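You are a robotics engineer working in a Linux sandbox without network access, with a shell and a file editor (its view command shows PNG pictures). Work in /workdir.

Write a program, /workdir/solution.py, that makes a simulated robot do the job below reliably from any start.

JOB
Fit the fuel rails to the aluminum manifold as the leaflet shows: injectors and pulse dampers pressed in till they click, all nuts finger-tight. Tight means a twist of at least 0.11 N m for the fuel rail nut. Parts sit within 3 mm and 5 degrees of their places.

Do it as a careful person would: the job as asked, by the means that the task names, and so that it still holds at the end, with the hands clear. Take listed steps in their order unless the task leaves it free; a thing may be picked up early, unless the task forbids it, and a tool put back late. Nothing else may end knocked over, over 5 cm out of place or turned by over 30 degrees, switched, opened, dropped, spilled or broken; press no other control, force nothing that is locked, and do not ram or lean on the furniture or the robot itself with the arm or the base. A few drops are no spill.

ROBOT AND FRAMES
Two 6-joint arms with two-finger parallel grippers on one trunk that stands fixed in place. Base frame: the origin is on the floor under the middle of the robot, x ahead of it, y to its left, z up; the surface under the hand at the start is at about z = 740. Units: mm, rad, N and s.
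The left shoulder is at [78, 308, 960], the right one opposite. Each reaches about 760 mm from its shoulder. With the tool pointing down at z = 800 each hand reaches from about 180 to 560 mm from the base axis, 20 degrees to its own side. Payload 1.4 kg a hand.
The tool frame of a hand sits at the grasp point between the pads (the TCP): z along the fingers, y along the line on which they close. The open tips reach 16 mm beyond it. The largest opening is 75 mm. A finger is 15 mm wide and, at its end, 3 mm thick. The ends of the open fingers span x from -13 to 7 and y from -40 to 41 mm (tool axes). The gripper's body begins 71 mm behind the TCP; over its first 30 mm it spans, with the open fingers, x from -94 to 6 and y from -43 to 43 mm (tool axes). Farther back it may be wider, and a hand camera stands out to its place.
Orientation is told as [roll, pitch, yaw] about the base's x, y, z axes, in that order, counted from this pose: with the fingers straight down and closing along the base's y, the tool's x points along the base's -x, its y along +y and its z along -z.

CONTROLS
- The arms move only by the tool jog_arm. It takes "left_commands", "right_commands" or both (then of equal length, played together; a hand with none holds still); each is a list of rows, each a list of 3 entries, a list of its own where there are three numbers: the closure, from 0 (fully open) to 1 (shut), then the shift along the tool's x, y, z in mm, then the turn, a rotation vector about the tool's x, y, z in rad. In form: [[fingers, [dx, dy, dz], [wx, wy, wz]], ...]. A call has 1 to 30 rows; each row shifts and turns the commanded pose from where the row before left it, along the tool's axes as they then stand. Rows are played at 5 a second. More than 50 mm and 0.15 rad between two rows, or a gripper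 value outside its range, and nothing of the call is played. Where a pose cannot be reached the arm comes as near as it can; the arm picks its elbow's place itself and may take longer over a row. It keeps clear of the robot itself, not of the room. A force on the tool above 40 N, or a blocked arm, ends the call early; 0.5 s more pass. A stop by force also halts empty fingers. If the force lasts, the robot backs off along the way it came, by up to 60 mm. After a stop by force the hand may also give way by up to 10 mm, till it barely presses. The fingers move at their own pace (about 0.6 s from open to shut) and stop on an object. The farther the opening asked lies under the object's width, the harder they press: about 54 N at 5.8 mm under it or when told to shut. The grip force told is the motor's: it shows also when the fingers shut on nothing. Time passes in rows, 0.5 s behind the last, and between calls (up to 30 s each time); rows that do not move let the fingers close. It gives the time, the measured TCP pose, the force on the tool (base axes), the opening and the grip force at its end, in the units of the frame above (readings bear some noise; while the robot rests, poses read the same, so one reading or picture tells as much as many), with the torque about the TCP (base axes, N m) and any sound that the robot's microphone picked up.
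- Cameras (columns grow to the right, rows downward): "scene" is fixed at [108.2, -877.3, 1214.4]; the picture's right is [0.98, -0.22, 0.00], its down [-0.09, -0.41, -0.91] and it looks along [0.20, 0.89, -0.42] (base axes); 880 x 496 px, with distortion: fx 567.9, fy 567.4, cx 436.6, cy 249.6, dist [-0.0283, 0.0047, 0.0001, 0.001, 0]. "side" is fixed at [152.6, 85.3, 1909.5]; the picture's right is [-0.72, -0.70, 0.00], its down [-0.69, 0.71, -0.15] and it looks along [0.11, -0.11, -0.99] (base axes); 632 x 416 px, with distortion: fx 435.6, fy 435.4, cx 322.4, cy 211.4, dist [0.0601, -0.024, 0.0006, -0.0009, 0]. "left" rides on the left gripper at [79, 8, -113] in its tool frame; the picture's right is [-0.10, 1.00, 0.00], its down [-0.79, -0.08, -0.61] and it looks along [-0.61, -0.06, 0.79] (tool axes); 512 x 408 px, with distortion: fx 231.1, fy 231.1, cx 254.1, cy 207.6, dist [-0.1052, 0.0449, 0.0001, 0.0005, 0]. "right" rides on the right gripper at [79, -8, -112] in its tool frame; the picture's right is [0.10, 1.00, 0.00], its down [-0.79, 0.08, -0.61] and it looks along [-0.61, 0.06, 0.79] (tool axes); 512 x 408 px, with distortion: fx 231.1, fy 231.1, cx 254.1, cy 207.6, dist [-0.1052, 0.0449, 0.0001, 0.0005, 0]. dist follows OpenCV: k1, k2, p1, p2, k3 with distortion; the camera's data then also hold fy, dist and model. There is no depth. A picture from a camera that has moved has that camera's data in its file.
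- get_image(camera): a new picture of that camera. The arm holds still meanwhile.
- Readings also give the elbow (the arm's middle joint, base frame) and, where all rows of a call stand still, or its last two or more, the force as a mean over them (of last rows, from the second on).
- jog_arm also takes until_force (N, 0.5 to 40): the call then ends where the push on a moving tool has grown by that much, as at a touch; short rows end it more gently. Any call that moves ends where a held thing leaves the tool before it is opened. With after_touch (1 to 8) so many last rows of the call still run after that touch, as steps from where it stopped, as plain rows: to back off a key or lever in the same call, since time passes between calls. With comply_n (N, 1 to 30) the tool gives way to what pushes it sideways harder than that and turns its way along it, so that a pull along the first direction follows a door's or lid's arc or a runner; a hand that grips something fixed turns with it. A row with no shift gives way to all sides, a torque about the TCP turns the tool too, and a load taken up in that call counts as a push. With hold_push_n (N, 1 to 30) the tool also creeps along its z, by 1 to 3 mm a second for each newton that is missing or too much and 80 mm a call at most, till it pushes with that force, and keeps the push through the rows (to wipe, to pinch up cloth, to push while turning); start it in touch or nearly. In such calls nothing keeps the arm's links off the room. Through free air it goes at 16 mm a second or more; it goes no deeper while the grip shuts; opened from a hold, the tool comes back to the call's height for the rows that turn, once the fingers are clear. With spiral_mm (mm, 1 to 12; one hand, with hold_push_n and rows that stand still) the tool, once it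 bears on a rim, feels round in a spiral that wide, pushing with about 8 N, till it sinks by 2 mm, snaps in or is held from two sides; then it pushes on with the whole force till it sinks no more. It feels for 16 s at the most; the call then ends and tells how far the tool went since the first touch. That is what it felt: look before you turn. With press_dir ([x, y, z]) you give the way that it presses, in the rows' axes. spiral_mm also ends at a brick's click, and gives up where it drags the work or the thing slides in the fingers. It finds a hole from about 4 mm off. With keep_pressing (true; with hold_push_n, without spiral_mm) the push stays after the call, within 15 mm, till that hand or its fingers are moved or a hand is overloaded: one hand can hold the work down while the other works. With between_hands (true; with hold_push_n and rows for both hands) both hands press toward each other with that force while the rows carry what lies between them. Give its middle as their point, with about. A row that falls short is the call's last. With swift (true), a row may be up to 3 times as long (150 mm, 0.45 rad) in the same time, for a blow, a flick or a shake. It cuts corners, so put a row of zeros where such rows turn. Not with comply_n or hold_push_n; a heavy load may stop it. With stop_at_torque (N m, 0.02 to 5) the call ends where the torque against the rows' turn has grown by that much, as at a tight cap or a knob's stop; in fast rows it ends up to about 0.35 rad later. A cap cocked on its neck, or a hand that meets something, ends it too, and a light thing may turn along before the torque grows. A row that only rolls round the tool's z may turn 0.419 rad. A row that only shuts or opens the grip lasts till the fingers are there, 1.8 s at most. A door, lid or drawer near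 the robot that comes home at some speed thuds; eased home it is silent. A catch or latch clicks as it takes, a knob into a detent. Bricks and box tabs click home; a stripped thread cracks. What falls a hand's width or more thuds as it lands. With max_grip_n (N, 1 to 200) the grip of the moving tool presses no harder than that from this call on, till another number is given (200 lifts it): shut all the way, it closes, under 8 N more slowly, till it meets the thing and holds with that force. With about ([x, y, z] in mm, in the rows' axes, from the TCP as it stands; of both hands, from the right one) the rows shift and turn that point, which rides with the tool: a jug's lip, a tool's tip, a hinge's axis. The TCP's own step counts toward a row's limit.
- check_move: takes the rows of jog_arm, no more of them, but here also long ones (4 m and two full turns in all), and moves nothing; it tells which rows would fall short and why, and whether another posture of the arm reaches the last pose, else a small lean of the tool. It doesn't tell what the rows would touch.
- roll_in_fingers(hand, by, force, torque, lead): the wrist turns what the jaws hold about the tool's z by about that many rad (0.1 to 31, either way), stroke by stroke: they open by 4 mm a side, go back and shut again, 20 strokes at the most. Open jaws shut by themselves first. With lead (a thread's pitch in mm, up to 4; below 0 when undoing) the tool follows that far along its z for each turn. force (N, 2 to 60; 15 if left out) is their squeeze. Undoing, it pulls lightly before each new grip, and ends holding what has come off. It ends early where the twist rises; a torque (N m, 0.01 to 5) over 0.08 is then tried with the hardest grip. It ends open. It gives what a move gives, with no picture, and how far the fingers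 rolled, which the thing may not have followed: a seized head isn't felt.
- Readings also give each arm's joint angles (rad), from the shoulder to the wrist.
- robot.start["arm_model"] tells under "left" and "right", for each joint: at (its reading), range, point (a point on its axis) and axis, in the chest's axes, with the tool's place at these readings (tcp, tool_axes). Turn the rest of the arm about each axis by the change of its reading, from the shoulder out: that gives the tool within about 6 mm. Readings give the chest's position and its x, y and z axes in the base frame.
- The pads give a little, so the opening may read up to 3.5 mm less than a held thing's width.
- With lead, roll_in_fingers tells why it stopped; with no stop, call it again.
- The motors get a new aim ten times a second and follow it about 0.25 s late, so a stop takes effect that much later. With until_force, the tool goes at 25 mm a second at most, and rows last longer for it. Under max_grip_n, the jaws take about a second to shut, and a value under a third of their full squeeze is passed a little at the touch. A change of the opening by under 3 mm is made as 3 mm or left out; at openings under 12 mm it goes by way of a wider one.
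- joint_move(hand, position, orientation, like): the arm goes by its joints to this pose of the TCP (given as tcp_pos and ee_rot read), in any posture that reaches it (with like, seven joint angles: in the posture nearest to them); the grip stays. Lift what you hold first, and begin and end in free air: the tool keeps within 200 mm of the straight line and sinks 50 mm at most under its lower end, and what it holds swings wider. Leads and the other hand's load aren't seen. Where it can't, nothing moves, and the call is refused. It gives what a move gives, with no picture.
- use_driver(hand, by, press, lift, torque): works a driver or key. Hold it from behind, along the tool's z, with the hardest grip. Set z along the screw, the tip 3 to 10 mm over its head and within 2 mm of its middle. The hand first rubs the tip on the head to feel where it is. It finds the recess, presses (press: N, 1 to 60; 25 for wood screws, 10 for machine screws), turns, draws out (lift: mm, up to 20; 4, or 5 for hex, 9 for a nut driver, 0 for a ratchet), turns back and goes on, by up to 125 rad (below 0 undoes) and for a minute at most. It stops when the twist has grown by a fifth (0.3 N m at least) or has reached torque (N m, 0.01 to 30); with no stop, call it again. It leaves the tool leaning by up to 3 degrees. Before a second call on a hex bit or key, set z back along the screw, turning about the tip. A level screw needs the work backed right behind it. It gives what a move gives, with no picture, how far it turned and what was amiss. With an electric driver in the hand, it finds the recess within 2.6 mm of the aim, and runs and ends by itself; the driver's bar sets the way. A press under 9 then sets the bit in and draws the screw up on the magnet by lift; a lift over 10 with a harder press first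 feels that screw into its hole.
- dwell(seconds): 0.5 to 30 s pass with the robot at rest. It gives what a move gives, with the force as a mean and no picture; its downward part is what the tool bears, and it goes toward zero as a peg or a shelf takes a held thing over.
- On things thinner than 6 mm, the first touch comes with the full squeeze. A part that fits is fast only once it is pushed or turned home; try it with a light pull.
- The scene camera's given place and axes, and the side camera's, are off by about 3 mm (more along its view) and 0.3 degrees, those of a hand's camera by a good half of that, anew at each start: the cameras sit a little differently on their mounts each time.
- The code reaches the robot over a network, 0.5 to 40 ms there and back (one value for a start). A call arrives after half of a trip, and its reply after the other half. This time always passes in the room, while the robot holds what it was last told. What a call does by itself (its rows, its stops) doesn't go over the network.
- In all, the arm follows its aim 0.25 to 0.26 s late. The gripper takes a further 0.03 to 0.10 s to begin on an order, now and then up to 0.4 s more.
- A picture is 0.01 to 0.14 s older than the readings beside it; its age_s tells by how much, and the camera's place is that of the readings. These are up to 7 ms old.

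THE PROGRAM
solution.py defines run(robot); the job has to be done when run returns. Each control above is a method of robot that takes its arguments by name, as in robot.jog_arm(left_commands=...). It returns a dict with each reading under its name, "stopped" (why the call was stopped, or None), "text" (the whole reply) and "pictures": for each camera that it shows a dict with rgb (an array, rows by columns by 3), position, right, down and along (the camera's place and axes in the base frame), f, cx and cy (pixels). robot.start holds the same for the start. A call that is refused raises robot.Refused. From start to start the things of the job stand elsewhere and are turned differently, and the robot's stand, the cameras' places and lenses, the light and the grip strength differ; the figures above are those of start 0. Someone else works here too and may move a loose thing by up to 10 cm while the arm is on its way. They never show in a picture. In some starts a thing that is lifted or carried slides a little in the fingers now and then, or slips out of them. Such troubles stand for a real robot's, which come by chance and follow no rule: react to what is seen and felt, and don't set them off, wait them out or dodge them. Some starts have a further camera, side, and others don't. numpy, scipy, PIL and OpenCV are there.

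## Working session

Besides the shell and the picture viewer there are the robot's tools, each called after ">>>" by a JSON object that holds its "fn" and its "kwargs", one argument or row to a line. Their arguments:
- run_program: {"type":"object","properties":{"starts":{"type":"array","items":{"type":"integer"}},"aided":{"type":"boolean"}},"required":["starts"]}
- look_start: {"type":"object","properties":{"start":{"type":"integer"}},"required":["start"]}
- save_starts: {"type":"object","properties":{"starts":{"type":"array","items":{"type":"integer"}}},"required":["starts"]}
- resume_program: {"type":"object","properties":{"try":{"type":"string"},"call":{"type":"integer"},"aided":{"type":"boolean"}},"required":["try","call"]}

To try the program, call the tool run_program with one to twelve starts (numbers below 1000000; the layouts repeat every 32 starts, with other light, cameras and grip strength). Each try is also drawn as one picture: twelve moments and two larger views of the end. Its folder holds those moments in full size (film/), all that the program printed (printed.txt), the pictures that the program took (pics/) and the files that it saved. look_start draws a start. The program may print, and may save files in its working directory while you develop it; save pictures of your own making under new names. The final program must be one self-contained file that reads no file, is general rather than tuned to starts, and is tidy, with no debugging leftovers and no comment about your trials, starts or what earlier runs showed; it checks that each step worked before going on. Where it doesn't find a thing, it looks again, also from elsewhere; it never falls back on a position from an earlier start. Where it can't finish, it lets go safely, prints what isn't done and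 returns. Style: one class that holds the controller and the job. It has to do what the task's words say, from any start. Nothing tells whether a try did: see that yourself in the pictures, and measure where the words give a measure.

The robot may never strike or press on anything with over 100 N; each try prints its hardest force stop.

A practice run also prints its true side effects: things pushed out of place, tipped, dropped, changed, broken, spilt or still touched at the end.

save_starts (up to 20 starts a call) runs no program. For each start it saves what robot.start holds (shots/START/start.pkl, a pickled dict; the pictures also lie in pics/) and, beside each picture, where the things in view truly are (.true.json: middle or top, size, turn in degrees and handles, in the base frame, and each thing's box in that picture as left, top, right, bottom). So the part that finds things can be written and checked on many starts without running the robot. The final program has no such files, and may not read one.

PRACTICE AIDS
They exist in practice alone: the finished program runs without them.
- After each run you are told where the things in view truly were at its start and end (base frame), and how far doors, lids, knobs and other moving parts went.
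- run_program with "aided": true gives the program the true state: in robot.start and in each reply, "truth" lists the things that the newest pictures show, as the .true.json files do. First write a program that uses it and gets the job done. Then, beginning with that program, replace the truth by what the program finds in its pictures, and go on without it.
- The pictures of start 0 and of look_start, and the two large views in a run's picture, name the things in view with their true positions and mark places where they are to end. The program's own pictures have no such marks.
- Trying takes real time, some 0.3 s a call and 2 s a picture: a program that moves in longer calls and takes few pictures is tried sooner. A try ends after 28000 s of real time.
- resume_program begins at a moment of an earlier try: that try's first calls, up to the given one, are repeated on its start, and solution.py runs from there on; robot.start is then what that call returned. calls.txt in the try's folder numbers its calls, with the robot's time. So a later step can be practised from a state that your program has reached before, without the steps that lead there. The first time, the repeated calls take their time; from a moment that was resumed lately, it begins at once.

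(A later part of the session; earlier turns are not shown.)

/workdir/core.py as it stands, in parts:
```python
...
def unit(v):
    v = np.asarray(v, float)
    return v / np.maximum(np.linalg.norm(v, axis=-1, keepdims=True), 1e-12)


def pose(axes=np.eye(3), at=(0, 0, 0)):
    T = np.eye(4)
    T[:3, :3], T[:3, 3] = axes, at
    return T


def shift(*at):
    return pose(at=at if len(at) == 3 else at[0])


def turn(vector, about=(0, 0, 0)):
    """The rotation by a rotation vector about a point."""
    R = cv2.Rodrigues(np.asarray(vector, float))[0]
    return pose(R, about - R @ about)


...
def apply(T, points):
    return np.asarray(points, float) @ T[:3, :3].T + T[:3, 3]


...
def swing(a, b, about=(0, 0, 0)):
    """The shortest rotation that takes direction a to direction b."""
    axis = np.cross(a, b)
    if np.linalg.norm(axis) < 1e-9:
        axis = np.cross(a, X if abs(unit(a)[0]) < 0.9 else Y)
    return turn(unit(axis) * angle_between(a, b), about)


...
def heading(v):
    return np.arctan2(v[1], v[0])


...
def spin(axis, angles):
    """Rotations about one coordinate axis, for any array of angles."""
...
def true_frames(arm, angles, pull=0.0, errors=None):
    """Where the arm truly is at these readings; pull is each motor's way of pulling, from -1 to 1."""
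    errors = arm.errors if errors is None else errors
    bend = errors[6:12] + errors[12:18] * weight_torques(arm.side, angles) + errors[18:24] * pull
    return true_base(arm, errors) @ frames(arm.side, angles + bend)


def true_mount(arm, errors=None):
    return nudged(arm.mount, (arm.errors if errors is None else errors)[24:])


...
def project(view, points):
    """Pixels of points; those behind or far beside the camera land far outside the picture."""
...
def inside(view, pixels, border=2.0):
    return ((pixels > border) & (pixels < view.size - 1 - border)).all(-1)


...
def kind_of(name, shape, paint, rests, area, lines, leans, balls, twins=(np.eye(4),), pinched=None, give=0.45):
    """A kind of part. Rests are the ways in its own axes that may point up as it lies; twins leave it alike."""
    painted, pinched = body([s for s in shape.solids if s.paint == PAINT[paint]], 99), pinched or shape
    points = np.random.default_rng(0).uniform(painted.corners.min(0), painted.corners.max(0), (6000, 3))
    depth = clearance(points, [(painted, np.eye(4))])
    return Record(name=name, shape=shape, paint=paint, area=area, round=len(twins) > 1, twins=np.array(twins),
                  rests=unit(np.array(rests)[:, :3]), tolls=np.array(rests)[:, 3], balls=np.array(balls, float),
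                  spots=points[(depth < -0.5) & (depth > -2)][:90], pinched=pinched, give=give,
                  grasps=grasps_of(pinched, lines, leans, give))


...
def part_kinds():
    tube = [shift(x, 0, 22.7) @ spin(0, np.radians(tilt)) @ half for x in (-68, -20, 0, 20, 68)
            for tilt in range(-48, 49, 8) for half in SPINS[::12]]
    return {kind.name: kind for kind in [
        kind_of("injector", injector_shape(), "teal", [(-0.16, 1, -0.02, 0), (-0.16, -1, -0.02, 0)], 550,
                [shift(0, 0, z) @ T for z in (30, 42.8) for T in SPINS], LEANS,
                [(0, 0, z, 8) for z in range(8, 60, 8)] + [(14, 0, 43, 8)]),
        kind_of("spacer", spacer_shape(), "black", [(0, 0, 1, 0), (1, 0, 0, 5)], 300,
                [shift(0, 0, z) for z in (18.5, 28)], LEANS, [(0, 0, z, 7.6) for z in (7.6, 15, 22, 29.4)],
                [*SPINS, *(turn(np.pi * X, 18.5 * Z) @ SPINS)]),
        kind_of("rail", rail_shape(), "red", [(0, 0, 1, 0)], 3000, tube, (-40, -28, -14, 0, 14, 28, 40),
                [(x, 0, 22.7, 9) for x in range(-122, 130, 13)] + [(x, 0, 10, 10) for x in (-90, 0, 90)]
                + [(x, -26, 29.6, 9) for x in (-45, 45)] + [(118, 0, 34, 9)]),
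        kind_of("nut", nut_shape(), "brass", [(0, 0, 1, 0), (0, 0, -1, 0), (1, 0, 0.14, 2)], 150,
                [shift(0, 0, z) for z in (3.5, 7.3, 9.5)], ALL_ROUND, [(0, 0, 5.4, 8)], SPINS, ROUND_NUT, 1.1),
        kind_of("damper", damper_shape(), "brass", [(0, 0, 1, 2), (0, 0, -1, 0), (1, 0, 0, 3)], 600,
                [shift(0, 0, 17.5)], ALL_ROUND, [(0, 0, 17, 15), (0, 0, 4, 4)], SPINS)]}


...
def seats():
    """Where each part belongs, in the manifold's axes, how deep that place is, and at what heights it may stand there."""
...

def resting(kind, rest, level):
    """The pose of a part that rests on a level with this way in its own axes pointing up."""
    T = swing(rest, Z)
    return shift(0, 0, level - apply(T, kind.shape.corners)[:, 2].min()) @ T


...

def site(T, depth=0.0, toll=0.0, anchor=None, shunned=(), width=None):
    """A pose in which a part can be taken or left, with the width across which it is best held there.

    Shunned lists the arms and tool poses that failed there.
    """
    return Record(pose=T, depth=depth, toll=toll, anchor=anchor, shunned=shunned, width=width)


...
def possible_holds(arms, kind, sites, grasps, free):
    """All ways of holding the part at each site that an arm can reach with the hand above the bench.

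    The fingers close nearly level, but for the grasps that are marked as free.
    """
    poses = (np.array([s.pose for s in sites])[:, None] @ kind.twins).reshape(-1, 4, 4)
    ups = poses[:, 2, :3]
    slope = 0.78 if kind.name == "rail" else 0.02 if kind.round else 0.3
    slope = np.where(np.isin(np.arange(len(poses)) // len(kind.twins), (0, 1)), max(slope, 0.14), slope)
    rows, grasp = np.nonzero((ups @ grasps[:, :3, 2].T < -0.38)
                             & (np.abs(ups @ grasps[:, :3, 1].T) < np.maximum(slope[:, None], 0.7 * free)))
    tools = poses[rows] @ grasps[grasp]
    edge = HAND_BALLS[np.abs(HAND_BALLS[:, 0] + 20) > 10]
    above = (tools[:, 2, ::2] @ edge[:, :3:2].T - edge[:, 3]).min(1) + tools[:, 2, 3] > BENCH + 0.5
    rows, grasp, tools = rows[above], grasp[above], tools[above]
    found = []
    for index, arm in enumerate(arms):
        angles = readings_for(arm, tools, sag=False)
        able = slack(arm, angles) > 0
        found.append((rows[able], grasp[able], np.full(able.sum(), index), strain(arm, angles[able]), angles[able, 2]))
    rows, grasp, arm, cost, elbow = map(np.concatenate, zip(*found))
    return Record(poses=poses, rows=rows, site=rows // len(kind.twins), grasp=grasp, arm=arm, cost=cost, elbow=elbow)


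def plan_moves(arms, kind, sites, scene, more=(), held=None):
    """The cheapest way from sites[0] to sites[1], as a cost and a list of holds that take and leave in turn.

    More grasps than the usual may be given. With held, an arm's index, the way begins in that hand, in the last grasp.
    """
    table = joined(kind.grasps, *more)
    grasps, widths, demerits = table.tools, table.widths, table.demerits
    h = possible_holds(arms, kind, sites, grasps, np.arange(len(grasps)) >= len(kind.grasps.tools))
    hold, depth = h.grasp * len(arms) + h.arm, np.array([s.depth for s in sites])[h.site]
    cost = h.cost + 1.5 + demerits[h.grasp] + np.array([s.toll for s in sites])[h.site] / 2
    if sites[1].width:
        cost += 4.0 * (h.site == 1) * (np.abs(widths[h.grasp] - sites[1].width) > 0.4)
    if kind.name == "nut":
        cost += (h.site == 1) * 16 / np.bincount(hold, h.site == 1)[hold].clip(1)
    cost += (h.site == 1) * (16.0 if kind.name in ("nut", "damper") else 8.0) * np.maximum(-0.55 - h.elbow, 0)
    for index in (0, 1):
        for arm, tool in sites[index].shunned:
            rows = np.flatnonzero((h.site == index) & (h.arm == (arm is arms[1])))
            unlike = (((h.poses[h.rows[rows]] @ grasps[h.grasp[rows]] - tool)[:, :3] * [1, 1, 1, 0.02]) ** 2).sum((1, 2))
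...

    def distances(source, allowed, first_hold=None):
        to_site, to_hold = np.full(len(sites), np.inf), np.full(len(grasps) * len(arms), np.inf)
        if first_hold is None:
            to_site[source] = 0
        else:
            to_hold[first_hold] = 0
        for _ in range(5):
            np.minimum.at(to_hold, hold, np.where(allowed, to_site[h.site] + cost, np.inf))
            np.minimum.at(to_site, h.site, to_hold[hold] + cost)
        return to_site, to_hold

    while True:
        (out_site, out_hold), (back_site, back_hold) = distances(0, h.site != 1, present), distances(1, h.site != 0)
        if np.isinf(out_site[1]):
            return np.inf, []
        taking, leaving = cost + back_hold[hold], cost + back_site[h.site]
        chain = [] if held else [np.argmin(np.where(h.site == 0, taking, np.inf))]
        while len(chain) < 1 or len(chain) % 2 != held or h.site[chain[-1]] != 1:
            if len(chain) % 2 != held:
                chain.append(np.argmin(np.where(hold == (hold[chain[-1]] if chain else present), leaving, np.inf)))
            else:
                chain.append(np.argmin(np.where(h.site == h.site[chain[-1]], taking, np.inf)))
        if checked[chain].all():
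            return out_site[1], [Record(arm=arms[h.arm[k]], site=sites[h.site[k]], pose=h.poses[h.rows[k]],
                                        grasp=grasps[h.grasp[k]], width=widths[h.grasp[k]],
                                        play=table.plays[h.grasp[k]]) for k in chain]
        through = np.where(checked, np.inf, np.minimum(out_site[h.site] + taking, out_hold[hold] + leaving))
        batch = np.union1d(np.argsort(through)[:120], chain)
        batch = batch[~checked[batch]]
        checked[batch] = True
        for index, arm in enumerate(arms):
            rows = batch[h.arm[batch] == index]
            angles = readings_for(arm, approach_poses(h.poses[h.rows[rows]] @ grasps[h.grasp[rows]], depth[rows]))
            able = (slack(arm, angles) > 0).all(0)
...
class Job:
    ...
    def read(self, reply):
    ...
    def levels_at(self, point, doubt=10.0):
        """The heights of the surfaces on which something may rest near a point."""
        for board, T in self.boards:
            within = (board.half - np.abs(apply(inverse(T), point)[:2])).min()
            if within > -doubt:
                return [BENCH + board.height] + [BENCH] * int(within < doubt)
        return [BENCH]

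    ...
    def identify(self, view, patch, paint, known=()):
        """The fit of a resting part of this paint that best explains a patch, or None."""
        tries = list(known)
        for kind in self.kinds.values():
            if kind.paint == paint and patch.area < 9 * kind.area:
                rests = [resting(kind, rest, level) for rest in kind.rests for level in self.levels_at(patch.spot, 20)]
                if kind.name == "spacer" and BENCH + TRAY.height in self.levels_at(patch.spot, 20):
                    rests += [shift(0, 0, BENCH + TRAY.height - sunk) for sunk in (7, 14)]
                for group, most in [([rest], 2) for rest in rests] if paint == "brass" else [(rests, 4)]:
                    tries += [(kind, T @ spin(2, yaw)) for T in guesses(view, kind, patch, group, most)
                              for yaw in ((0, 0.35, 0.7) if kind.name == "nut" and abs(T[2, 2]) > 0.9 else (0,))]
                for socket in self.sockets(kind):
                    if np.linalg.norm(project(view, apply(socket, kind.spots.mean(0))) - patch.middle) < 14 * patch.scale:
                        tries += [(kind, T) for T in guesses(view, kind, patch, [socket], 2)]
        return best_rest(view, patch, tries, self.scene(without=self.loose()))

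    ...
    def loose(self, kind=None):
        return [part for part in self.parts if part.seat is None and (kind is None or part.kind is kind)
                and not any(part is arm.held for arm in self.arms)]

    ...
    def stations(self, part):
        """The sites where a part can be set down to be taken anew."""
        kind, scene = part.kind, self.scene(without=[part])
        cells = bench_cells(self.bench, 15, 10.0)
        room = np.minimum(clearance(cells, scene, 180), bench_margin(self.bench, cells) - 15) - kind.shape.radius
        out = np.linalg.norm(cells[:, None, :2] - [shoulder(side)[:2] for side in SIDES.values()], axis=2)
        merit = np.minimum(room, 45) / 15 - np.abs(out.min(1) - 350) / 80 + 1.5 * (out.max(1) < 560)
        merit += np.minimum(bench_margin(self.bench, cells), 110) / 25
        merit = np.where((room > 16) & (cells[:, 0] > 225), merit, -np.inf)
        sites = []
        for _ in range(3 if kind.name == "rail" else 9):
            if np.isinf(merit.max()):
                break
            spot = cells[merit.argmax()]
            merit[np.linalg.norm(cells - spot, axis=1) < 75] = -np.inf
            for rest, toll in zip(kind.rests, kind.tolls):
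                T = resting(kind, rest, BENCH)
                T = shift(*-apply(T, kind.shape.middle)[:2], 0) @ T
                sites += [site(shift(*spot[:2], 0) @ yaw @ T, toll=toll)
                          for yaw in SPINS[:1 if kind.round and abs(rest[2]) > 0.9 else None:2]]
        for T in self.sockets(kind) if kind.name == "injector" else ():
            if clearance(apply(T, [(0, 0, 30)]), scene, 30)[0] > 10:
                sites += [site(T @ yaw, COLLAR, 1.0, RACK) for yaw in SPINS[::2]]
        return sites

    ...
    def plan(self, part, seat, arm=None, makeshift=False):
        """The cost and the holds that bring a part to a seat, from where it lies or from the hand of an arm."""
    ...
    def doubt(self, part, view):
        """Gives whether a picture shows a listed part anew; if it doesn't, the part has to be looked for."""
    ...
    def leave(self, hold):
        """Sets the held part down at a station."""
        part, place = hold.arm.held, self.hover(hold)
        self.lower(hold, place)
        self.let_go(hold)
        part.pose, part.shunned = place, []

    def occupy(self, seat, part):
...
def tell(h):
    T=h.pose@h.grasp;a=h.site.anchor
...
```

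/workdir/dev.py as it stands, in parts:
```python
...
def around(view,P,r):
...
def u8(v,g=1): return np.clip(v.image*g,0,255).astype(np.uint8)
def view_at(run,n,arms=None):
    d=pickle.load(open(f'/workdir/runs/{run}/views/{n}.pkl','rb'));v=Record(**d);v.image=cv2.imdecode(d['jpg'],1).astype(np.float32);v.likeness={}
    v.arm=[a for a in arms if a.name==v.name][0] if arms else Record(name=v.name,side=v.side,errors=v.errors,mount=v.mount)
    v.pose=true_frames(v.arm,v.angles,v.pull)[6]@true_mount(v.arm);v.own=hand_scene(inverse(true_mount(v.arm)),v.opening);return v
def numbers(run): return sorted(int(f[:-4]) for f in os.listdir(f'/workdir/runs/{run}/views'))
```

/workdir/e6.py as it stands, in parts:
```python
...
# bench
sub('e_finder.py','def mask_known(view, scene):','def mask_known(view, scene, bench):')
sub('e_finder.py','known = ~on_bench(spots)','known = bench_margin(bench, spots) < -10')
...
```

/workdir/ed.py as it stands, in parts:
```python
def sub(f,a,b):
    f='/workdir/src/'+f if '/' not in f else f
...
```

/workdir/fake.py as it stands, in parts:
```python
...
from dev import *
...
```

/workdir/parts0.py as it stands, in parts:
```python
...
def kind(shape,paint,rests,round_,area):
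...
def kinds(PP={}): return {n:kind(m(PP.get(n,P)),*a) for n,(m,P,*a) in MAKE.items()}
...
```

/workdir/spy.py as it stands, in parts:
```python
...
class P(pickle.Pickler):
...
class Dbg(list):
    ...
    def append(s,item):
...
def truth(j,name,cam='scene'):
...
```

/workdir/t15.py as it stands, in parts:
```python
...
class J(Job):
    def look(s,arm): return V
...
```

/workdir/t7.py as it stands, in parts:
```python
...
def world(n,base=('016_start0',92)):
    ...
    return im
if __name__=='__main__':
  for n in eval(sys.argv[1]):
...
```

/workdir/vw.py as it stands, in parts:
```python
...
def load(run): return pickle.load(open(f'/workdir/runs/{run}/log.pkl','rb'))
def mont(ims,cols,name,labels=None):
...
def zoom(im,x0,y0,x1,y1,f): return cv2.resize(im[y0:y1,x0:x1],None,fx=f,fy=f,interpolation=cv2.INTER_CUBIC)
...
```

View /workdir/v/a.png

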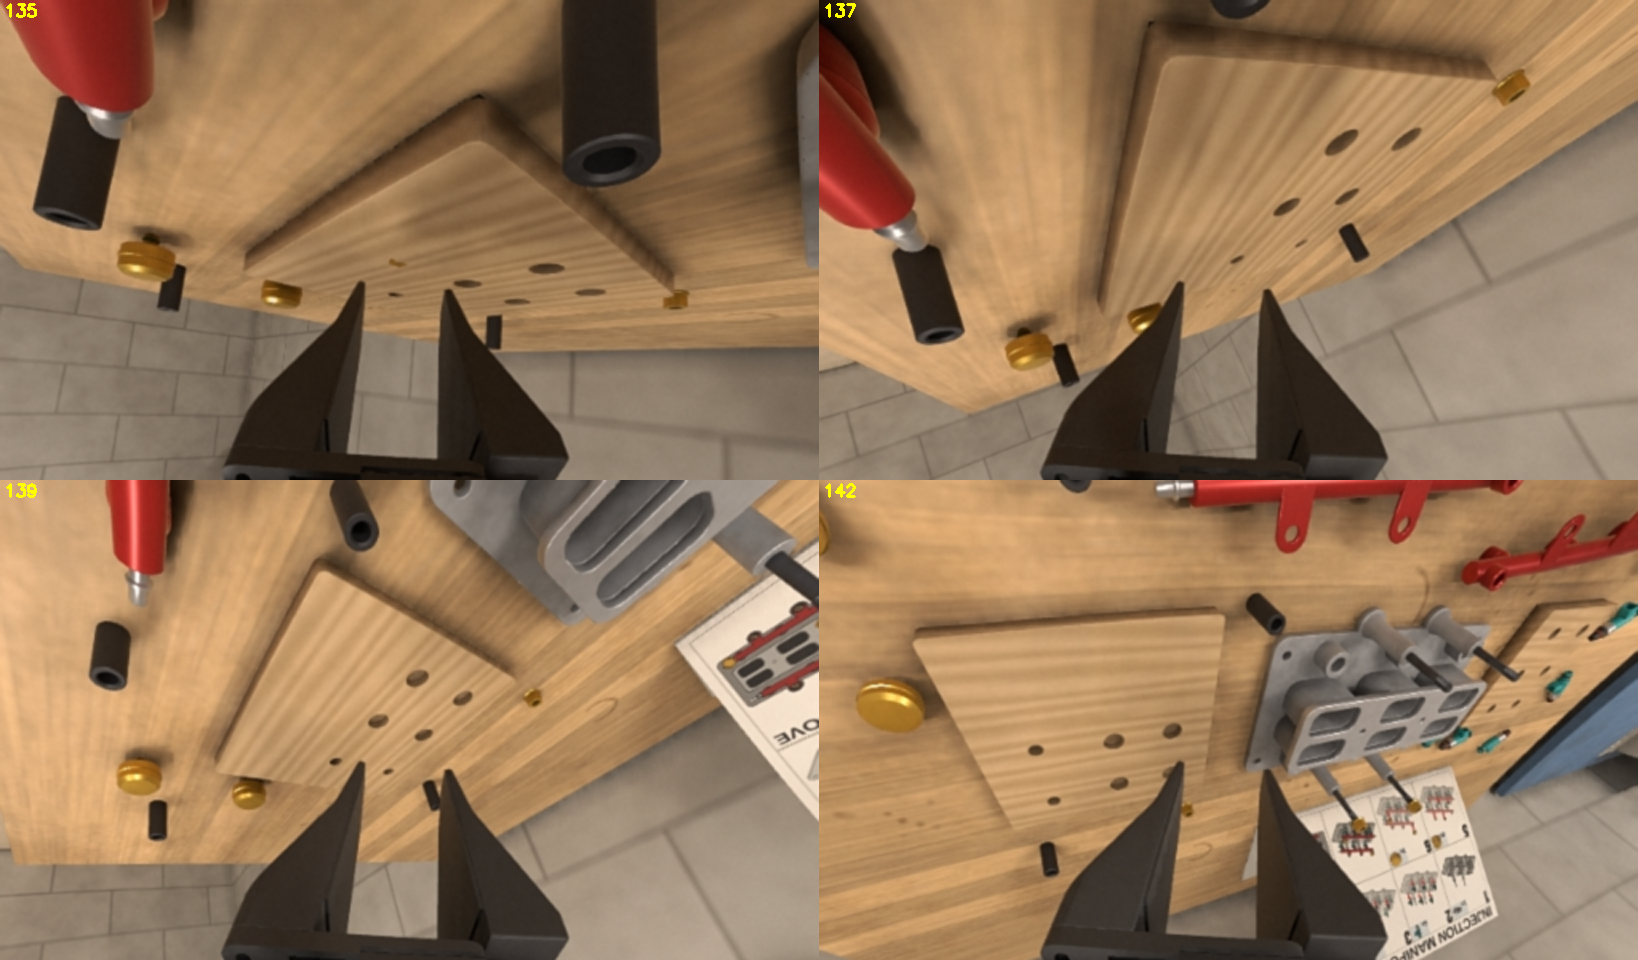

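```bash
cd /workdir && for r in 032 033 034 035 036; do echo $r $(ls -d runs/${r}_start* | sed 's/.*start//' | sort -n | tr '\n' ' '); done; for f in runs/03[2-6]_start*/out.txt; do grep -H "^  damper\|^  nut" $f | grep -v "up 1.0" | sed 's/runs.//;s/.out.txt//' ; done; ls runs/035_start*/state* | head -3; nproc; cat t18.py | head -30
```

```text
032 0 3 5 13 27
033 0 3 5 13 27
034 0 1 2 3 5 6 7 9 10 12 13 27
035 0 2 4 5 9 10 12 14 19 22 27 31
036 0 4 5 8 9 11 14 16 22 27 29 31
032_start0:  nut [ 317. -246.  762.] up -1.0 m 0.58 w 0.56 
032_start0:  damper [575. -92. 754.] up -1.0 m 0.85 w 0.64 
032_start27:  damper [ 551. -317.  755.] up -0.0 m 0.81 w 1.14 
032_start27:  nut [ 536. -272.  749.] up 0.1 m 0.60 w 0.83 
033_start0:  nut [ 277. -390.  749.] up 0.1 m 0.59 w 0.41 
033_start0:  damper [576. -94. 754.] up -1.0 m 0.81 w 0.58 
033_start0:  nut [ 316. -244.  762.] up -1.0 m 0.54 w 0.46 
033_start0:  nut [ 312. -392.  745.] up -1.0 m 0.54 w 0.41 
033_start0:  damper [ 449. -125.  754.] up -1.0 m 0.61 w 0.44 
033_start13:  nut [ 337. -318.  762.] up -1.0 m 0.67 w 0.58 
033_start27:  damper [ 290. -299.  753.] up -1.0 m 0.87 w 0.71 
033_start27:  nut [ 592. -398.  746.] up -1.0 m 0.64 w 0.52 
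033_start27:  damper [ 553. -317.  755.] up 0.0 m 0.69 w 0.54 
033_start27:  nut [ 538. -270.  749.] up 0.1 m 0.59 w 0.52 
033_start27:  nut [ 483. -218.  762.] up -1.0 m 0.63 w 0.57 
033_start27:  nut [ 380. -271.  762.] up -1.0 m 0.62 w 0.54 
033_start3:  nut [ 408. -413.  745.] up -1.0 m 0.54 w 0.38 
033_start3:  nut [ 336. -273.  762.] up -1.0 m 0.61 w 0.47 
033_start5:  nut [ 378. -175.  762.] up -1.0 m 0.60 w 0.48 
034_start1:  nut [ 432. -490.  746.] up -1.0 m 0.57 w 0.46 
034_start1:  damper [ 199. -438.  754.] up -1.0 m 0.93 w 0.77 
034_start1:  nut [ 332. -323.  761.] up -1.0 m 0.61 w 0.53 
034_start10:  nut [ 499. -395.  761.] up -1.0 m 0.56 w 0.51 
034_start12:  nut [ 377. -272.  762.] up -1.0 m 0.62 w 0.59 
034_start12:  nut [ 232. -253.  746.] up -1.0 m 0.55 w 0.46 
034_start13:  nut [ 338. -317.  762.] up -1.0 m 0.69 w 0.63 
034_start2:  nut [ 424. -123.  749.] up 0.1 m 0.58 w 0.47 
034_start2:  nut [ 385. -123.  749.] up 0.1 m 0.61 w 0.43 
034_start27:  nut [ 590. -399.  749.] up 0.1 m 0.67 w 0.53 
034_start27:  damper [ 552. -317.  755.] up 0.0 m 0.76 w 0.53 
034_start27:  nut [ 536. -273.  749.] up 0.1 m 0.60 w 0.39 
034_start27:  nut [ 381. -270.  762.] up -1.0 m 0.66 w 0.57 
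034_start3:  nut [ 527. -413.  746.] up -1.0 m 0.62 w 0.56 
034_start3:  nut [ 337. -271.  762.] up -1.0 m 0.64 w 0.53 
034_start3:  nut [ 407. -411.  749.] up 0.1 m 0.66 w 0.47 
034_start5:  damper [ 241. -262.  753.] up -1.0 m 0.71 w 0.58 
034_start5:  damper [ 283. -256.  754.] up -1.0 m 0.67 w 0.52 
034_start5:  nut [ 394. -344.  745.] up -1.0 m 0.61 w 0.51 
034_start6:  damper [ 370. -182.  754.] up -1.0 m 0.83 w 0.61 
034_start6:  nut [ 428. -210.  761.] up -1.0 m 0.69 w 0.50 
034_start6:  nut [ 439. -349.  762.] up -1.0 m 0.65 w 0.57 
034_start6:  nut [ 231. -338.  745.] up -1.0 m 0.63 w 0.49 
034_start7:  damper [ 504. -181.  755.] up 0.0 m 0.85 w 0.57 
034_start7:  damper [ 534. -296.  754.] up -1.0 m 0.78 w 0.58 
034_start7:  nut [ 352. -190.  749.] up 0.1 m 0.65 w 0.50 
034_start9:  nut [ 447. -150.  762.] up -1.0 m 0.69 w 0.56 
034_start9:  damper [ 478. -379.  754.] up -1.0 m 0.80 w 0.51 
034_start9:  damper [ 388. -362.  754.] up -1.0 m 0.93 w 0.71 
035_start10:  damper [ 444. -583.  755.] up 0.0 m 0.65 w 0.49 
035_start10:  nut [ 499. -397.  749.] up 0.1 m 0.47 w 0.36 
035_start14:  damper [ 642. -210.  755.] up -0.0 m 0.53 w 0.41 
035_start19:  nut [ 487. -311.  762.] up -1.0 m 0.66 w 0.54 
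035_start19:  nut [ 430. -371.  762.] up -1.0 m 0.64 w 0.56 
035_start27:  damper [ 551. -317.  755.] up -0.0 m 0.70 w 0.71 
035_start27:  nut [ 539. -270.  749.] up 0.1 m 0.59 w 0.60 
035_start27:  damper [ 264. -386.  754.] up -1.0 m 0.49 w 0.49 
035_start31:  damper [ 539. -338.  755.] up 0.0 m 0.64 w 0.56 
035_start4:  nut [ 357. -269.  746.] up -1.0 m 0.64 w 0.54 
036_start0:  nut [ 337. -128.  749.] up 0.1 m 0.62 w 0.41 
036_start14:  damper [ 648. -206.  754.] up -1.0 m 0.55 w 0.43 
036_start16:  nut [ 413. -418.  749.] up 0.1 m 0.45 w 0.62
036_start27:  nut [ 539. -269.  749.] up 0.1 m 0.65 w 0.43 
036_start29:  nut [323.  76. 746.] up -1.0 m 0.67 w 0.59 
036_start31:  nut [ 483. -164.  762.] up -1.0 m 0.78 w 0.70 
036_start31:  nut [ 490. -194.  762.] up -1.0 m 0.74 w 0.65 
036_start31:  damper [ 539. -339.  755.] up 0.0 m 0.67 w 0.52 
036_start31:  damper [ 667. -280.  755.] up 0.0 m 0.52 w 0.37 
036_start8:  nut [ 320. -150.  746.] up -1.0 m 0.62 w 0.57 
runs/035_start0/state104.pkl
runs/035_start0/state272.pkl
runs/035_start0/state323.pkl
2
from spy import *
import glob,multiprocessing as mp
K=part_kinds()['nut']
def cases(run):
    for f in sorted(glob.glob(f'runs/{run}_start*/out.txt')):
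        s=f.split('/')[1];on=False;cur=None
        for l in open(f):
            if 'PLAN ' in l and re.search('PLAN [a-z]',l): on='PLAN nut' in l
            m=re.search(r'#(\d+)    grasp (\d) ([\d.]+)',l)
            if m and on: cur=[s,int(m[1]),float(m[3]),''];yield cur
            if cur and on:
                m=re.search(r' IN nut (\d+)',l)
                if m: cur[3]='ok'+m[1]
                if 'go into' in l: cur[3]='FAIL'
def work(c):
    v=view_at(c[0],c[1]);v.wood=wood_tint(v);tool=v.pose@inverse(true_mount(v.arm));mid=apply(tool,(0,0,7))
    px=project(v,mid);m=likeness(v,'brass')>.5;yy,xx=np.nonzero(m);k=np.hypot(xx-px[0],yy-px[1])<15
    if k.sum()<30: return None
    for _ in range(3): px=np.array([xx[k].mean(),yy[k].mean()]);k=np.hypot(xx-px[0],yy-px[1])<14
    ray=rays_of(v,px[None])[0];mid=v.pose[:3,3]+ray*((mid-v.pose[:3,3])@ray)
    y=tool[:3,1];T0=shift(mid)@spin(2,heading(y)-np.pi/2)@shift(0,0,-5.2)
    win=np.stack(np.meshgrid(np.arange(-18,19),np.arange(-18,19)),-1).reshape(-1,2)+px.round()
    out=[]
    for tilt in np.radians(np.arange(-32,33,8)):
      for yaw in (0,) if v.opening<12.6 else (-.3,.3,.52):
        T=turn(tilt*y,mid)@T0@spin(2,yaw);pr=pivoted(stiffness([2.5,.7,2.5],[.03,.05,.03],tool[:3,:3]),mid-T[:3,3])
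        f=fit([v],K.shape,T,pr,(),(4,3,2,2),most=300)
        t=np.degrees(turn_of(swing(Z,f.pose[:3,2]))@y)
        out.append((t,f.score,misfit(v,win,[(K.shape,f.pose)]),f.pose))
    return out,round(v.opening,1),ray[2]
```

```bash
cd /workdir && cat > crop.py <<'E'
import sys,glob
from spy import *
# crop.py RUN_start:x,y,z ... : nearest views of a point (as the job believed)
def best_views(run,P,k=3,upto=130):
    out=[]
    for n in numbers(run):
        if n>upto: break
        d=pickle.load(open(f'runs/{run}/views/{n}.pkl','rb'));v=Record(**d);v.arm=Record(side=v.side,errors=v.errors,mount=v.mount);v.pose=true_frames(v.arm,v.angles,v.pull)[6]@true_mount(v.arm)
        u=project(v,np.array([P]))[0]
        if n>20 and inside(v,u,25) and (u[1]<215 or abs(u[0]-256)>170): out.append((np.linalg.norm(v.pose[:3,3]-P),n))
    return [n for _,n in sorted(out)[:k]]
if __name__=='__main__':
  ims=[];L=[];k=2;cols=8;r=24;upto=130
  for a in sys.argv[1:]:
    if '=' in a: exec(a);continue
    run,p=a.split(':');run=run.replace('_','_start');P=np.array(eval(p),float)
    for n in best_views(run,P,k,upto):
        v=view_at(run,n);D=np.linalg.norm(v.pose[:3,3]-P);R=int(r*231/D);im=zoom(u8(v),*around(v,P,R),4)
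        ims.append(cv2.resize(im,(200,200)));L.append(f'{a.split(":")[0]} {n} {D:.0f} {(v.pose[2,3]-P[2])/D:.1f}')
  mont(ims,cols,'a',L)
E
python3 crop.py r=30 035_27:551,-317,755 036_31:539,-339,755 036_31:667,-280,755 035_10:444,-583,755 035_14:642,-210,755 034_7:504,-181,755 034_7:534,-296,754 035_27:264,-386,754 034_1:199,-438,754 034_5:241,-262,753 034_6:370,-182,754 034_9:478,-379,754 036_16:413,-418,749 036_27:539,-269,749 034_3:407,-411,749 036_31:483,-164,762
```

```text
(no output)
```

View /workdir/v/a.png

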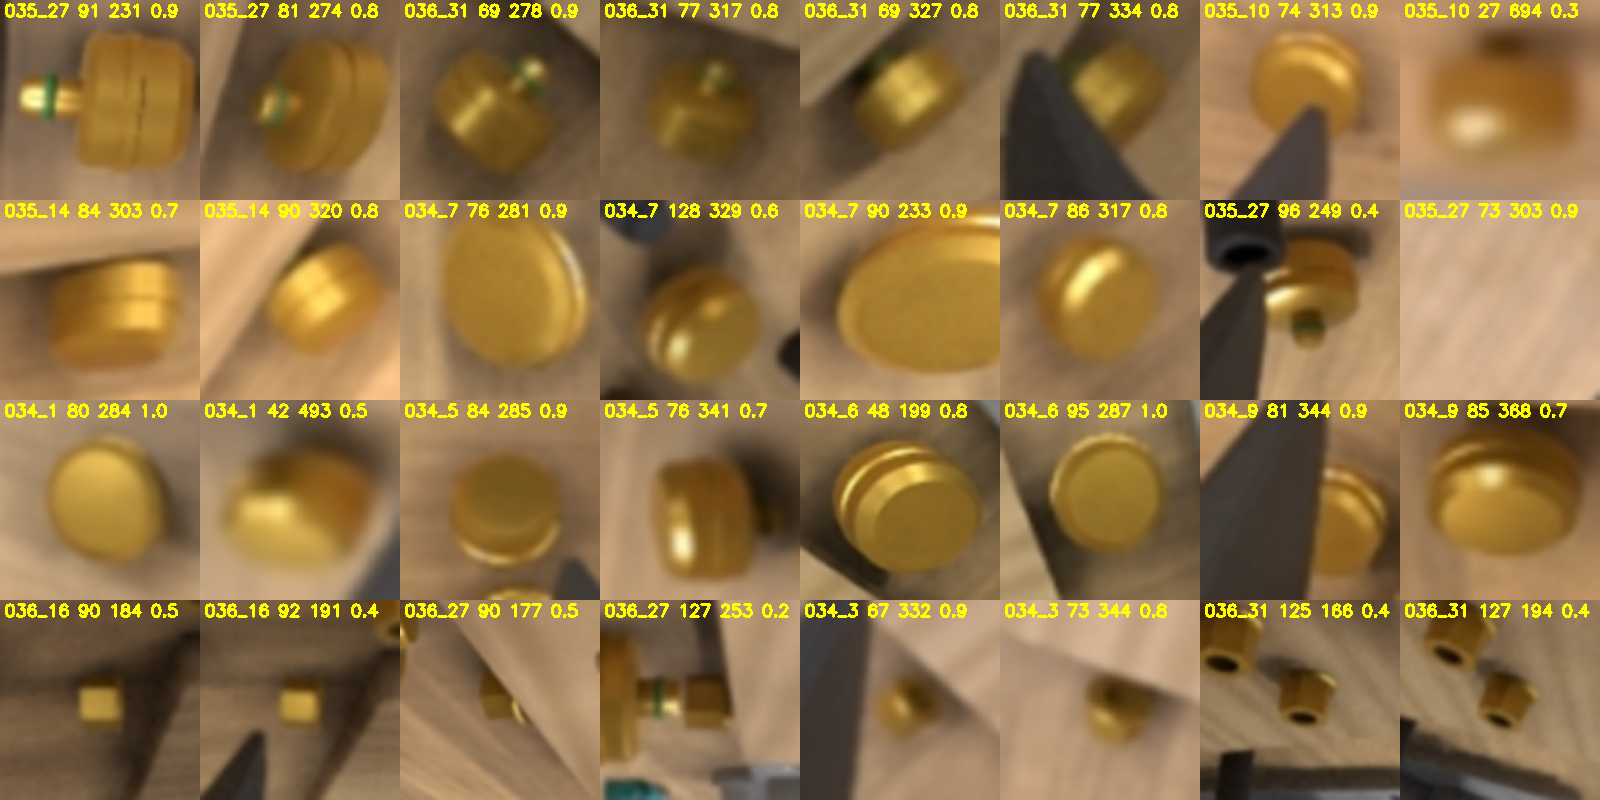

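```bash
cd /workdir && cp -r src src_ctx10 && cat ed.py && cat > /tmp/e1.py <<'E'
from ed import *
D,F,H='d_parts','f_plan','h_hand'
sub(D,'''    """A kind of part. Rests are the ways in its own axes that may point up as it lies; twins leave it alike."""''',
'''    """A kind of part; twins leave it alike.

    Each rest is a way in its own axes that may point up as it lies, a toll, and the tilt from which it falls into it.
    """''')
sub(D,'''                  rests=unit(np.array(rests)[:, :3]), tolls=np.array(rests)[:, 3], balls=np.array(balls, float),''',
'''                  rests=[Record(up=unit(up), toll=toll, tilt=tilt) for up, toll, tilt in rests], balls=np.array(balls, float),''')
sub(D,'''[(-0.16, 1, -0.02, 0), (-0.16, -1, -0.02, 0)]''','''[((-0.16, side, -0.02), 0, 0) for side in (1, -1)]''')
sub(D,'''[(0, 0, 1, 0), (1, 0, 0, 5)]''','''[(Z, 0, 0), (X, 5, 0)]''')
sub(D,'''"red", [(0, 0, 1, 0)]''','''"red", [(Z, 0, 0)]''')
sub(D,'''[(0, 0, 1, 0), (0, 0, -1, 0), (1, 0, 0.14, 2)]''','''[(Z, 0, 0.6), (-Z, 0, 0), (Y - 0.16 * Z, 2, 0.35)]''')
sub(D,'''[(0, 0, 1, 2), (0, 0, -1, 0), (1, 0, 0, 3)]''','''[(Z, 6, 0), (-Z, 0, 0), (X, 3, 0.17)]''')
sub(F,'''def site(T, depth=0.0, toll=0.0, anchor=None, shunned=(), width=None):''','''def site(T, depth=0.0, toll=0.0, anchor=None, shunned=(), width=None, tipped=()):''')
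sub(F,'''    Shunned lists the arms and tool poses that failed there.
    """
    return Record(pose=T, depth=depth, toll=toll, anchor=anchor, shunned=shunned, width=width)''','''    Shunned lists the arms and tool poses that failed there. From the tipped poses, the part falls into this one.
    """
    return Record(pose=T, depth=depth, toll=toll, anchor=anchor, shunned=shunned, width=width, tipped=tipped)''')
sub(F,'''    poses = (np.array([s.pose for s in sites])[:, None] @ kind.twins).reshape(-1, 4, 4)
    ups = poses[:, 2, :3]
    slope = 0.78 if kind.name == "rail" else 0.02 if kind.round else 0.3
    slope = np.where(np.isin(np.arange(len(poses)) // len(kind.twins), (0, 1)), max(slope, 0.14), slope)''',
'''    poses = (np.array([T for s in sites for T in (s.pose, *s.tipped)])[:, None] @ kind.twins).reshape(-1, 4, 4)
    owner, variant = np.repeat([(k, n) for k, s in enumerate(sites) for n in range(1 + len(s.tipped))], len(kind.twins), 0).T
    ups = poses[:, 2, :3]
    slope = 0.78 if kind.name == "rail" else 0.02 if kind.round else 0.3
    slope = np.where(owner < 2, max(slope, 0.14), slope)''')
sub(F,'''    return Record(poses=poses, rows=rows, site=rows // len(kind.twins), grasp=grasp, arm=arm, cost=cost, elbow=elbow)''',
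'''    return Record(poses=poses, rows=rows, site=owner[rows], tipped=variant[rows] > 0, grasp=grasp, arm=arm, cost=cost,
                  elbow=elbow)''')
sub(F,'''    cost = h.cost + 1.5 + demerits[h.grasp] + np.array([s.toll for s in sites])[h.site] / 2
''','''    cost = h.cost + 1.5 + demerits[h.grasp] + np.array([s.toll for s in sites])[h.site] / 2 + 1.0 * h.tipped
''')
sub(F,'''    def distances(source, allowed, first_hold=None):''','''    def distances(source, may_hold, may_stand, first_hold=None):''')
sub(F,'''            np.minimum.at(to_hold, hold, np.where(allowed, to_site[h.site] + cost, np.inf))
            np.minimum.at(to_site, h.site, to_hold[hold] + cost)''','''            np.minimum.at(to_hold, hold, np.where(may_hold, to_site[h.site] + cost, np.inf))
            np.minimum.at(to_site, h.site, np.where(may_stand, to_hold[hold] + cost, np.inf))''')
sub(F,'''        (out_site, out_hold), (back_site, back_hold) = distances(0, h.site != 1, present), distances(1, h.site != 0)''',
'''        out_site, out_hold = distances(0, (h.site != 1) & ~h.tipped, True, present)
        back_site, back_hold = distances(1, h.site != 0, ~h.tipped)''')
sub(F,'''        taking, leaving = cost + back_hold[hold], cost + back_site[h.site]''','''        taking, leaving = np.where(h.tipped, np.inf, cost + back_hold[hold]), cost + back_site[h.site]''')
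sub(F,'''                                        play=table.plays[h.grasp[k]]) for k in chain]''','''                                        play=table.plays[h.grasp[k]], tipped=h.tipped[k]) for k in chain]''')
sub(H,'''            for rest, toll in zip(kind.rests, kind.tolls):
                T = resting(kind, rest, BENCH)
                T = shift(*-apply(T, kind.shape.middle)[:2], 0) @ T
                sites += [site(shift(*spot[:2], 0) @ yaw @ T, toll=toll)
                          for yaw in SPINS[:1 if kind.round and abs(rest[2]) > 0.9 else None:2]]
''','''            for rest in kind.rests:
                for yaw in SPINS[:1 if kind.round and abs(rest.up[2]) > 0.9 else None:2]:
                    T = yaw @ swing(rest.up, Z)
                    tipped = [set_down(kind, turn(rest.tilt * axis) @ T, (*spot[:2], BENCH))
                              for axis in SPINS[::2, :3, 0] if rest.tilt and abs(axis @ T[:3, 2]) < 0.1]
                    sites.append(site(set_down(kind, T, (*spot[:2], BENCH)), toll=rest.toll, tipped=tipped))
''')
sub('e_finder','''def resting(kind, rest, level):
    """The pose of a part that rests on a level with this way in its own axes pointing up."""
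    T = swing(rest, Z)
    return shift(0, 0, level - apply(T, kind.shape.corners)[:, 2].min()) @ T
''','''def set_down(kind, T, spot):
    """The pose of a part that is turned as T, with its middle over a spot and its lowest point on that level."""
    return shift(spot - np.r_[apply(T, kind.shape.middle)[:2], apply(T, kind.shape.corners)[:, 2].min()]) @ T
''')
sub('g_job','''                rests = [resting(kind, rest, level) for rest in kind.rests for level in self.levels_at(patch.spot, 20)]''',
'''                rests = [set_down(kind, swing(rest.up, Z), level * Z) for rest in kind.rests
                         for level in self.levels_at(patch.spot, 20)]''')
sub(H,'''        part.pose, part.shunned = place, []
''','''        part.pose, part.shunned = hold.site.pose if hold.tipped else place, []
        if hold.tipped:
            self.doubt(part, self.look(hold.arm))
''')
E
PYTHONPATH=/workdir python3 /tmp/e1.py && sed -i 's/T=resting(k,k.rests\[1\] if k.name==.injector. else k.rests\[-1\],740);z=T\[2,3\]/T=set_down(k,swing(k.rests[-1].up,Z),740*Z);z=T[2,3]/' t7.py && grep -n "resting(" src/*.py t7.py t15.py fake.py; python3 - <<'E'
import pickle
T=pickle.load(open('/workdir/truth.pkl','rb'))
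print([t for t in T[22] if 'damper' in t['name']])
E
cat > t23.py <<'E'
from t7 import *
# plans for non-upright brass parts beside the tray: every layout's tray edge, each rest
def prep(j,name):
    for other in j.kinds:
        if other==name: break
        for s in j.seats[other]:
            p=(j.loose(j.kinds[other]) or [None])[0]
            if p: p.pose=j.manifold@s.place;p.seat=s;s.part=p
rnd=np.random.default_rng(int(sys.argv[3]) if len(sys.argv)>3 else 0)
for n in eval(sys.argv[1]):
  for name in sys.argv[2].split(','):
    j=world(n);prep(j,name);k=j.kinds[name];j.parts=[p for p in j.parts if p.seat];B=j.boards[1][1]
    for edge in range(4):
      for r in (2,1):
        out=SPINS[6*edge,:3,0];al=np.cross(Z,out);gap=(7 if name=='nut' else 15)+(r==1)*(10 if name=='nut' else 15)
        c=B[:3,3]+out*(abs(out[:2])@TRAY.half+gap)+al*rnd.uniform(-90,90)
        T=swing(k.rests[r].up,Z)
        if r==2: T=spin(2,heading(out)-heading(T[:3,2])+rnd.normal(0,.1))@T
        p=Record(kind=k,pose=set_down(k,T,c),seat=None,shunned=[],merit=1,worth=1);j.parts.append(p)
        s=j.seats[name][rnd.integers(len(j.seats[name]))];t=time.time()
        cost,H=j.plan(p,s);m=''
        if not H: cost,H=j.plan(p,s,makeshift=True);m='m'
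        print(n,name,'edge',edge,'side' if r==2 else 'flip',c[:2].round(),m,round(cost,1),' | '.join(tell(h).split(' w')[0] for h in H),f'{time.time()-t:.0f}s',flush=True)
        j.parts.pop()
E
python3 t23.py "[3,31]" nut,damper
```

```text
def sub(f,a,b):
    f='/workdir/src/'+f if '/' not in f else f
    s=open(f).read();assert s.count(a)==1,(s.count(a),a);open(f,'w').write(s.replace(a,b))
def between(f,a,b,new):
    "replace from the start of a up to (not including) b"
    f='/workdir/src/'+f if '/' not in f else f
    s=open(f).read();assert s.count(a)==1,(s.count(a),a);i=s.index(a);j=s.index(b,i+len(a)) if b else len(s);open(f,'w').write(s[:i]+new+s[j:])
[{'name': 'pulse damper', 'centre': [539.0, 14.0, 754.0], 'size': [31.0, 31.0, 27.0], 'yaw': 89.0, 'tilt': 0, 'foot_top_z': [740.0, 767.0], 'box': [145, 217, 156, 231]}]Traceback (most recent call last):
  File "/tmp/e1.py", line 3, in <module>
    sub(D,'''    """A kind of part. Rests are the ways in its own axes that may point up as it lies; twins leave it alike."""''',
    ~~~^^^^^^^^^^^^^^^^^^^^^^^^^^^^^^^^^^^^^^^^^^^^^^^^^^^^^^^^^^^^^^^^^^^^^^^^^^^^^^^^^^^^^^^^^^^^^^^^^^^^^^^^^^^^^^^^^^^^^^^^^^
    '''    """A kind of part; twins leave it alike.
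    ^^^^^^^^^^^^^^^^^^^^^^^^^^^^^^^^^^^^^^^^^^^^^^^
    
    
        Each rest is a way in its own axes that may point up as it lies, a toll, and the tilt from which it falls into it.
        ^^^^^^^^^^^^^^^^^^^^^^^^^^^^^^^^^^^^^^^^^^^^^^^^^^^^^^^^^^^^^^^^^^^^^^^^^^^^^^^^^^^^^^^^^^^^^^^^^^^^^^^^^^^^^^^^^^
        """''')
        ^^^^^^^
  File "/workdir/ed.py", line 3, in sub
    s=open(f).read();assert s.count(a)==1,(s.count(a),a);open(f,'w').write(s.replace(a,b))
      ~~~~^^^
FileNotFoundError: [Errno 2] No such file or directory: '/workdir/src/d_parts'
Traceback (most recent call last):
  File "/workdir/t23.py", line 17, in <module>
    T=swing(k.rests[r].up,Z)
            ^^^^^^^^^^^^^
AttributeError: 'numpy.ndarray' object has no attribute 'up'
```

```bash
cd /workdir && cat > ed.py <<'E'
def path(f): return f if '/' in f else '/workdir/src/'+f+('' if f.endswith('.py') else '.py')
def sub(f,a,b):
    f=path(f);s=open(f).read();assert s.count(a)==1,(s.count(a),a);open(f,'w').write(s.replace(a,b))
def between(f,a,b,new):
    "replace from the start of a up to (not including) b"
    f=path(f);s=open(f).read();assert s.count(a)==1,(s.count(a),a);i=s.index(a);j=s.index(b,i+len(a)) if b else len(s);open(f,'w').write(s[:i]+new+s[j:])
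A,B,C,D,E,F,G,H='a_geometry b_arm c_vision d_parts e_finder f_plan g_job h_hand'.split()
E
PYTHONPATH=/workdir python3 /tmp/e1.py && sed -i 's/T=resting(k,k.rests\[1\] if k.name==.injector. else k.rests\[-1\],740);z=T\[2,3\]/T=set_down(k,swing(k.rests[-1].up,Z),740*Z);z=T[2,3]/' t7.py; grep -n "resting(" src/*.py t7.py t15.py fake.py; python3 t23.py "[3,31]" nut,damper
```

```text
3 nut edge 0 side [ 486. -275.]  18.2 r@[ 481 -275] t99 l3 | r@[255  85] t99 l3 | l@[255  85] t99 l49 | l@seat[490  45] t0 l50 1s
3 nut edge 0 flip [ 496. -387.]  19.4 r@[ 496 -387] t180 l24 | r@[ 304 -523] t119 l37 | r@[ 305 -522] t99 l49 | r@seat[490 -45] t0 l50 0s
3 nut edge 1 side [ 328. -196.] m inf  4s
3 nut edge 1 flip [ 343. -186.]  18.4 r@[ 343 -186] t180 l24 | r@[ 304 -523] t119 l37 | r@[ 305 -522] t99 l49 | r@seat[310 -45] t0 l50 1s
3 nut edge 2 side [ 282. -308.] m inf  3s
3 nut edge 2 flip [ 272. -210.]  22.5 r@[ 272 -210] t180 l0 | r@[255  90] t180 l0 | l@[255  90] t180 l40 | l@[364 478] t119 l21 | l@[365 477] t99 l49 | l@seat[310  45] t0 l50 1s
3 nut edge 3 side [ 448. -404.]  16.2 r@[ 448 -399] t99 l3 | r@[255  85] t99 l3 | l@[255  85] t99 l49 | l@seat[310  45] t0 l50 1s
3 nut edge 3 flip [ 326. -414.]  18.0 r@[ 326 -414] t180 l40 | r@[ 364 -478] t119 l21 | r@[ 365 -477] t99 l49 | r@seat[310 -45] t0 l50 0s
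3 damper edge 0 side [ 494. -235.]  11.3 r@[ 481 -234] t90 l40 | r@[ 288 -532] t90 l40 | r@[ 288 -532] t90 l33 | r@seat[466 118] t0 l57 1s
3 damper edge 0 flip [ 509. -314.]  12.3 r@[ 509 -314] t180 l50 | r@[ 288 -532] t90 l40 | r@[ 288 -532] t90 l33 | r@seat[466 118] t0 l57 1s
3 damper edge 1 side [ 469. -188.]  11.3 r@[ 471 -201] t90 l40 | r@[ 288 -532] t90 l40 | r@[ 288 -532] t90 l33 | r@seat[466 118] t0 l57 1s
3 damper edge 1 flip [ 358. -172.]  12.6 r@[ 358 -172] t180 l45 | r@[ 312 -518] t100 l35 | r@[ 312 -518] t90 l40 | r@seat[ 334 -118] t0 l50 1s
3 damper edge 2 side [ 274. -321.]  11.8 r@[ 287 -321] t90 l12 | r@[ 367 -468] t90 l12 | r@[ 367 -468] t90 l33 | r@seat[466 118] t0 l57 1s
3 damper edge 2 flip [ 259. -387.]  12.1 r@[ 259 -387] t180 l50 | r@[ 293 -537] t90 l40 | r@[ 293 -537] t90 l40 | r@seat[ 334 -118] t0 l50 1s
3 damper edge 3 side [ 417. -412.]  4.1 r@[ 417 -399] t90 l33 | r@seat[ 334 -118] t0 l57 0s
3 damper edge 3 flip [ 364. -428.]  12.0 r@[ 364 -428] t180 l50 | r@[ 293 -537] t90 l40 | r@[ 293 -537] t90 l40 | r@seat[ 334 -118] t0 l50 1s
31 nut edge 0 side [ 636. -266.] m inf  1s
31 nut edge 0 flip [ 646. -234.]  24.5 r@[ 646 -234] t180 l40 | r@[407 -64] t119 l21 | l@[408 -65] t99 l49 | l@seat[460  55] t0 l50 0s
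31 nut edge 1 side [537. -96.]  31.1 r@[ 536 -101] t99 l15 | r@[405 -65] t99 l15 | l@[405 -65] t99 l49 | l@[423 272] t34 l16 | l@[420 270] t0 l45 | l@seat[640  55] t0 l45 1s
31 nut edge 1 flip [560. -86.]  23.4 r@[560 -86] t180 l24 | r@[ 420 -365] t119 l37 | r@[ 420 -365] t99 l49 | r@[402  17] t34 l16 | l@[405  15] t0 l0 | l@seat[460 145] t0 l0 1s
31 nut edge 2 side [ 432. -213.] m inf  3s
31 nut edge 2 flip [ 422. -171.]  18.1 r@[ 422 -171] t180 l12 | r@[ 390 -155] t119 l49 | l@[ 390 -155] t99 l49 | l@seat[460  55] t0 l50 0s
31 nut edge 3 side [ 514. -304.]  22.9 r@[ 515 -299] t99 l3 | r@[405 -65] t99 l3 | l@[405 -65] t99 l49 | l@[423 272] t34 l16 | l@[420 270] t0 l45 | l@seat[640 145] t0 l45 1s
31 nut edge 3 flip [ 556. -314.]  24.3 r@[ 556 -314] t180 l12 | r@[ 390 -155] t119 l49 | l@[ 390 -155] t99 l49 | l@[423 272] t34 l16 | l@[420 270] t0 l45 | l@seat[640  55] t0 l45 1s
31 damper edge 0 side [ 644. -275.]  11.3 r@[ 631 -277] t90 l40 | r@[ 375 -164] t90 l40 | l@[ 375 -164] t90 l40 | l@seat[616 218] t0 l50 0s
31 damper edge 0 flip [ 659. -247.]  12.6 r@[ 659 -247] t180 l45 | r@[ 375 -163] t100 l35 | l@[ 375 -164] t90 l40 | l@seat[484 -18] t0 l50 0s
31 damper edge 1 side [466. -88.]  11.2 r@[ 467 -101] t90 l40 | r@[ 375 -164] t90 l40 | l@[ 375 -164] t90 l40 | l@seat[484 -18] t0 l50 1s
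31 damper edge 1 flip [597. -72.]  12.8 r@[597 -72] t180 l45 | r@[ 375 -163] t100 l35 | l@[ 375 -164] t90 l40 | l@seat[616 218] t0 l50 1s
31 damper edge 2 side [ 424. -191.]  4.1 r@[ 437 -190] t90 l40 | r@seat[484 -18] t0 l50 0s
31 damper edge 2 flip [ 409. -119.]  12.0 r@[ 409 -119] t180 l50 | r@[ 375 -164] t90 l40 | l@[ 375 -164] t90 l40 | l@seat[616 218] t0 l50 0s
31 damper edge 3 side [ 517. -312.]  4.1 r@[ 518 -299] t90 l40 | r@seat[484 -18] t0 l50 0s
31 damper edge 3 flip [ 548. -328.]  12.0 r@[ 548 -328] t180 l50 | r@[ 375 -164] t90 l40 | l@[ 375 -164] t90 l40 | l@seat[616 218] t0 l50 0s
```

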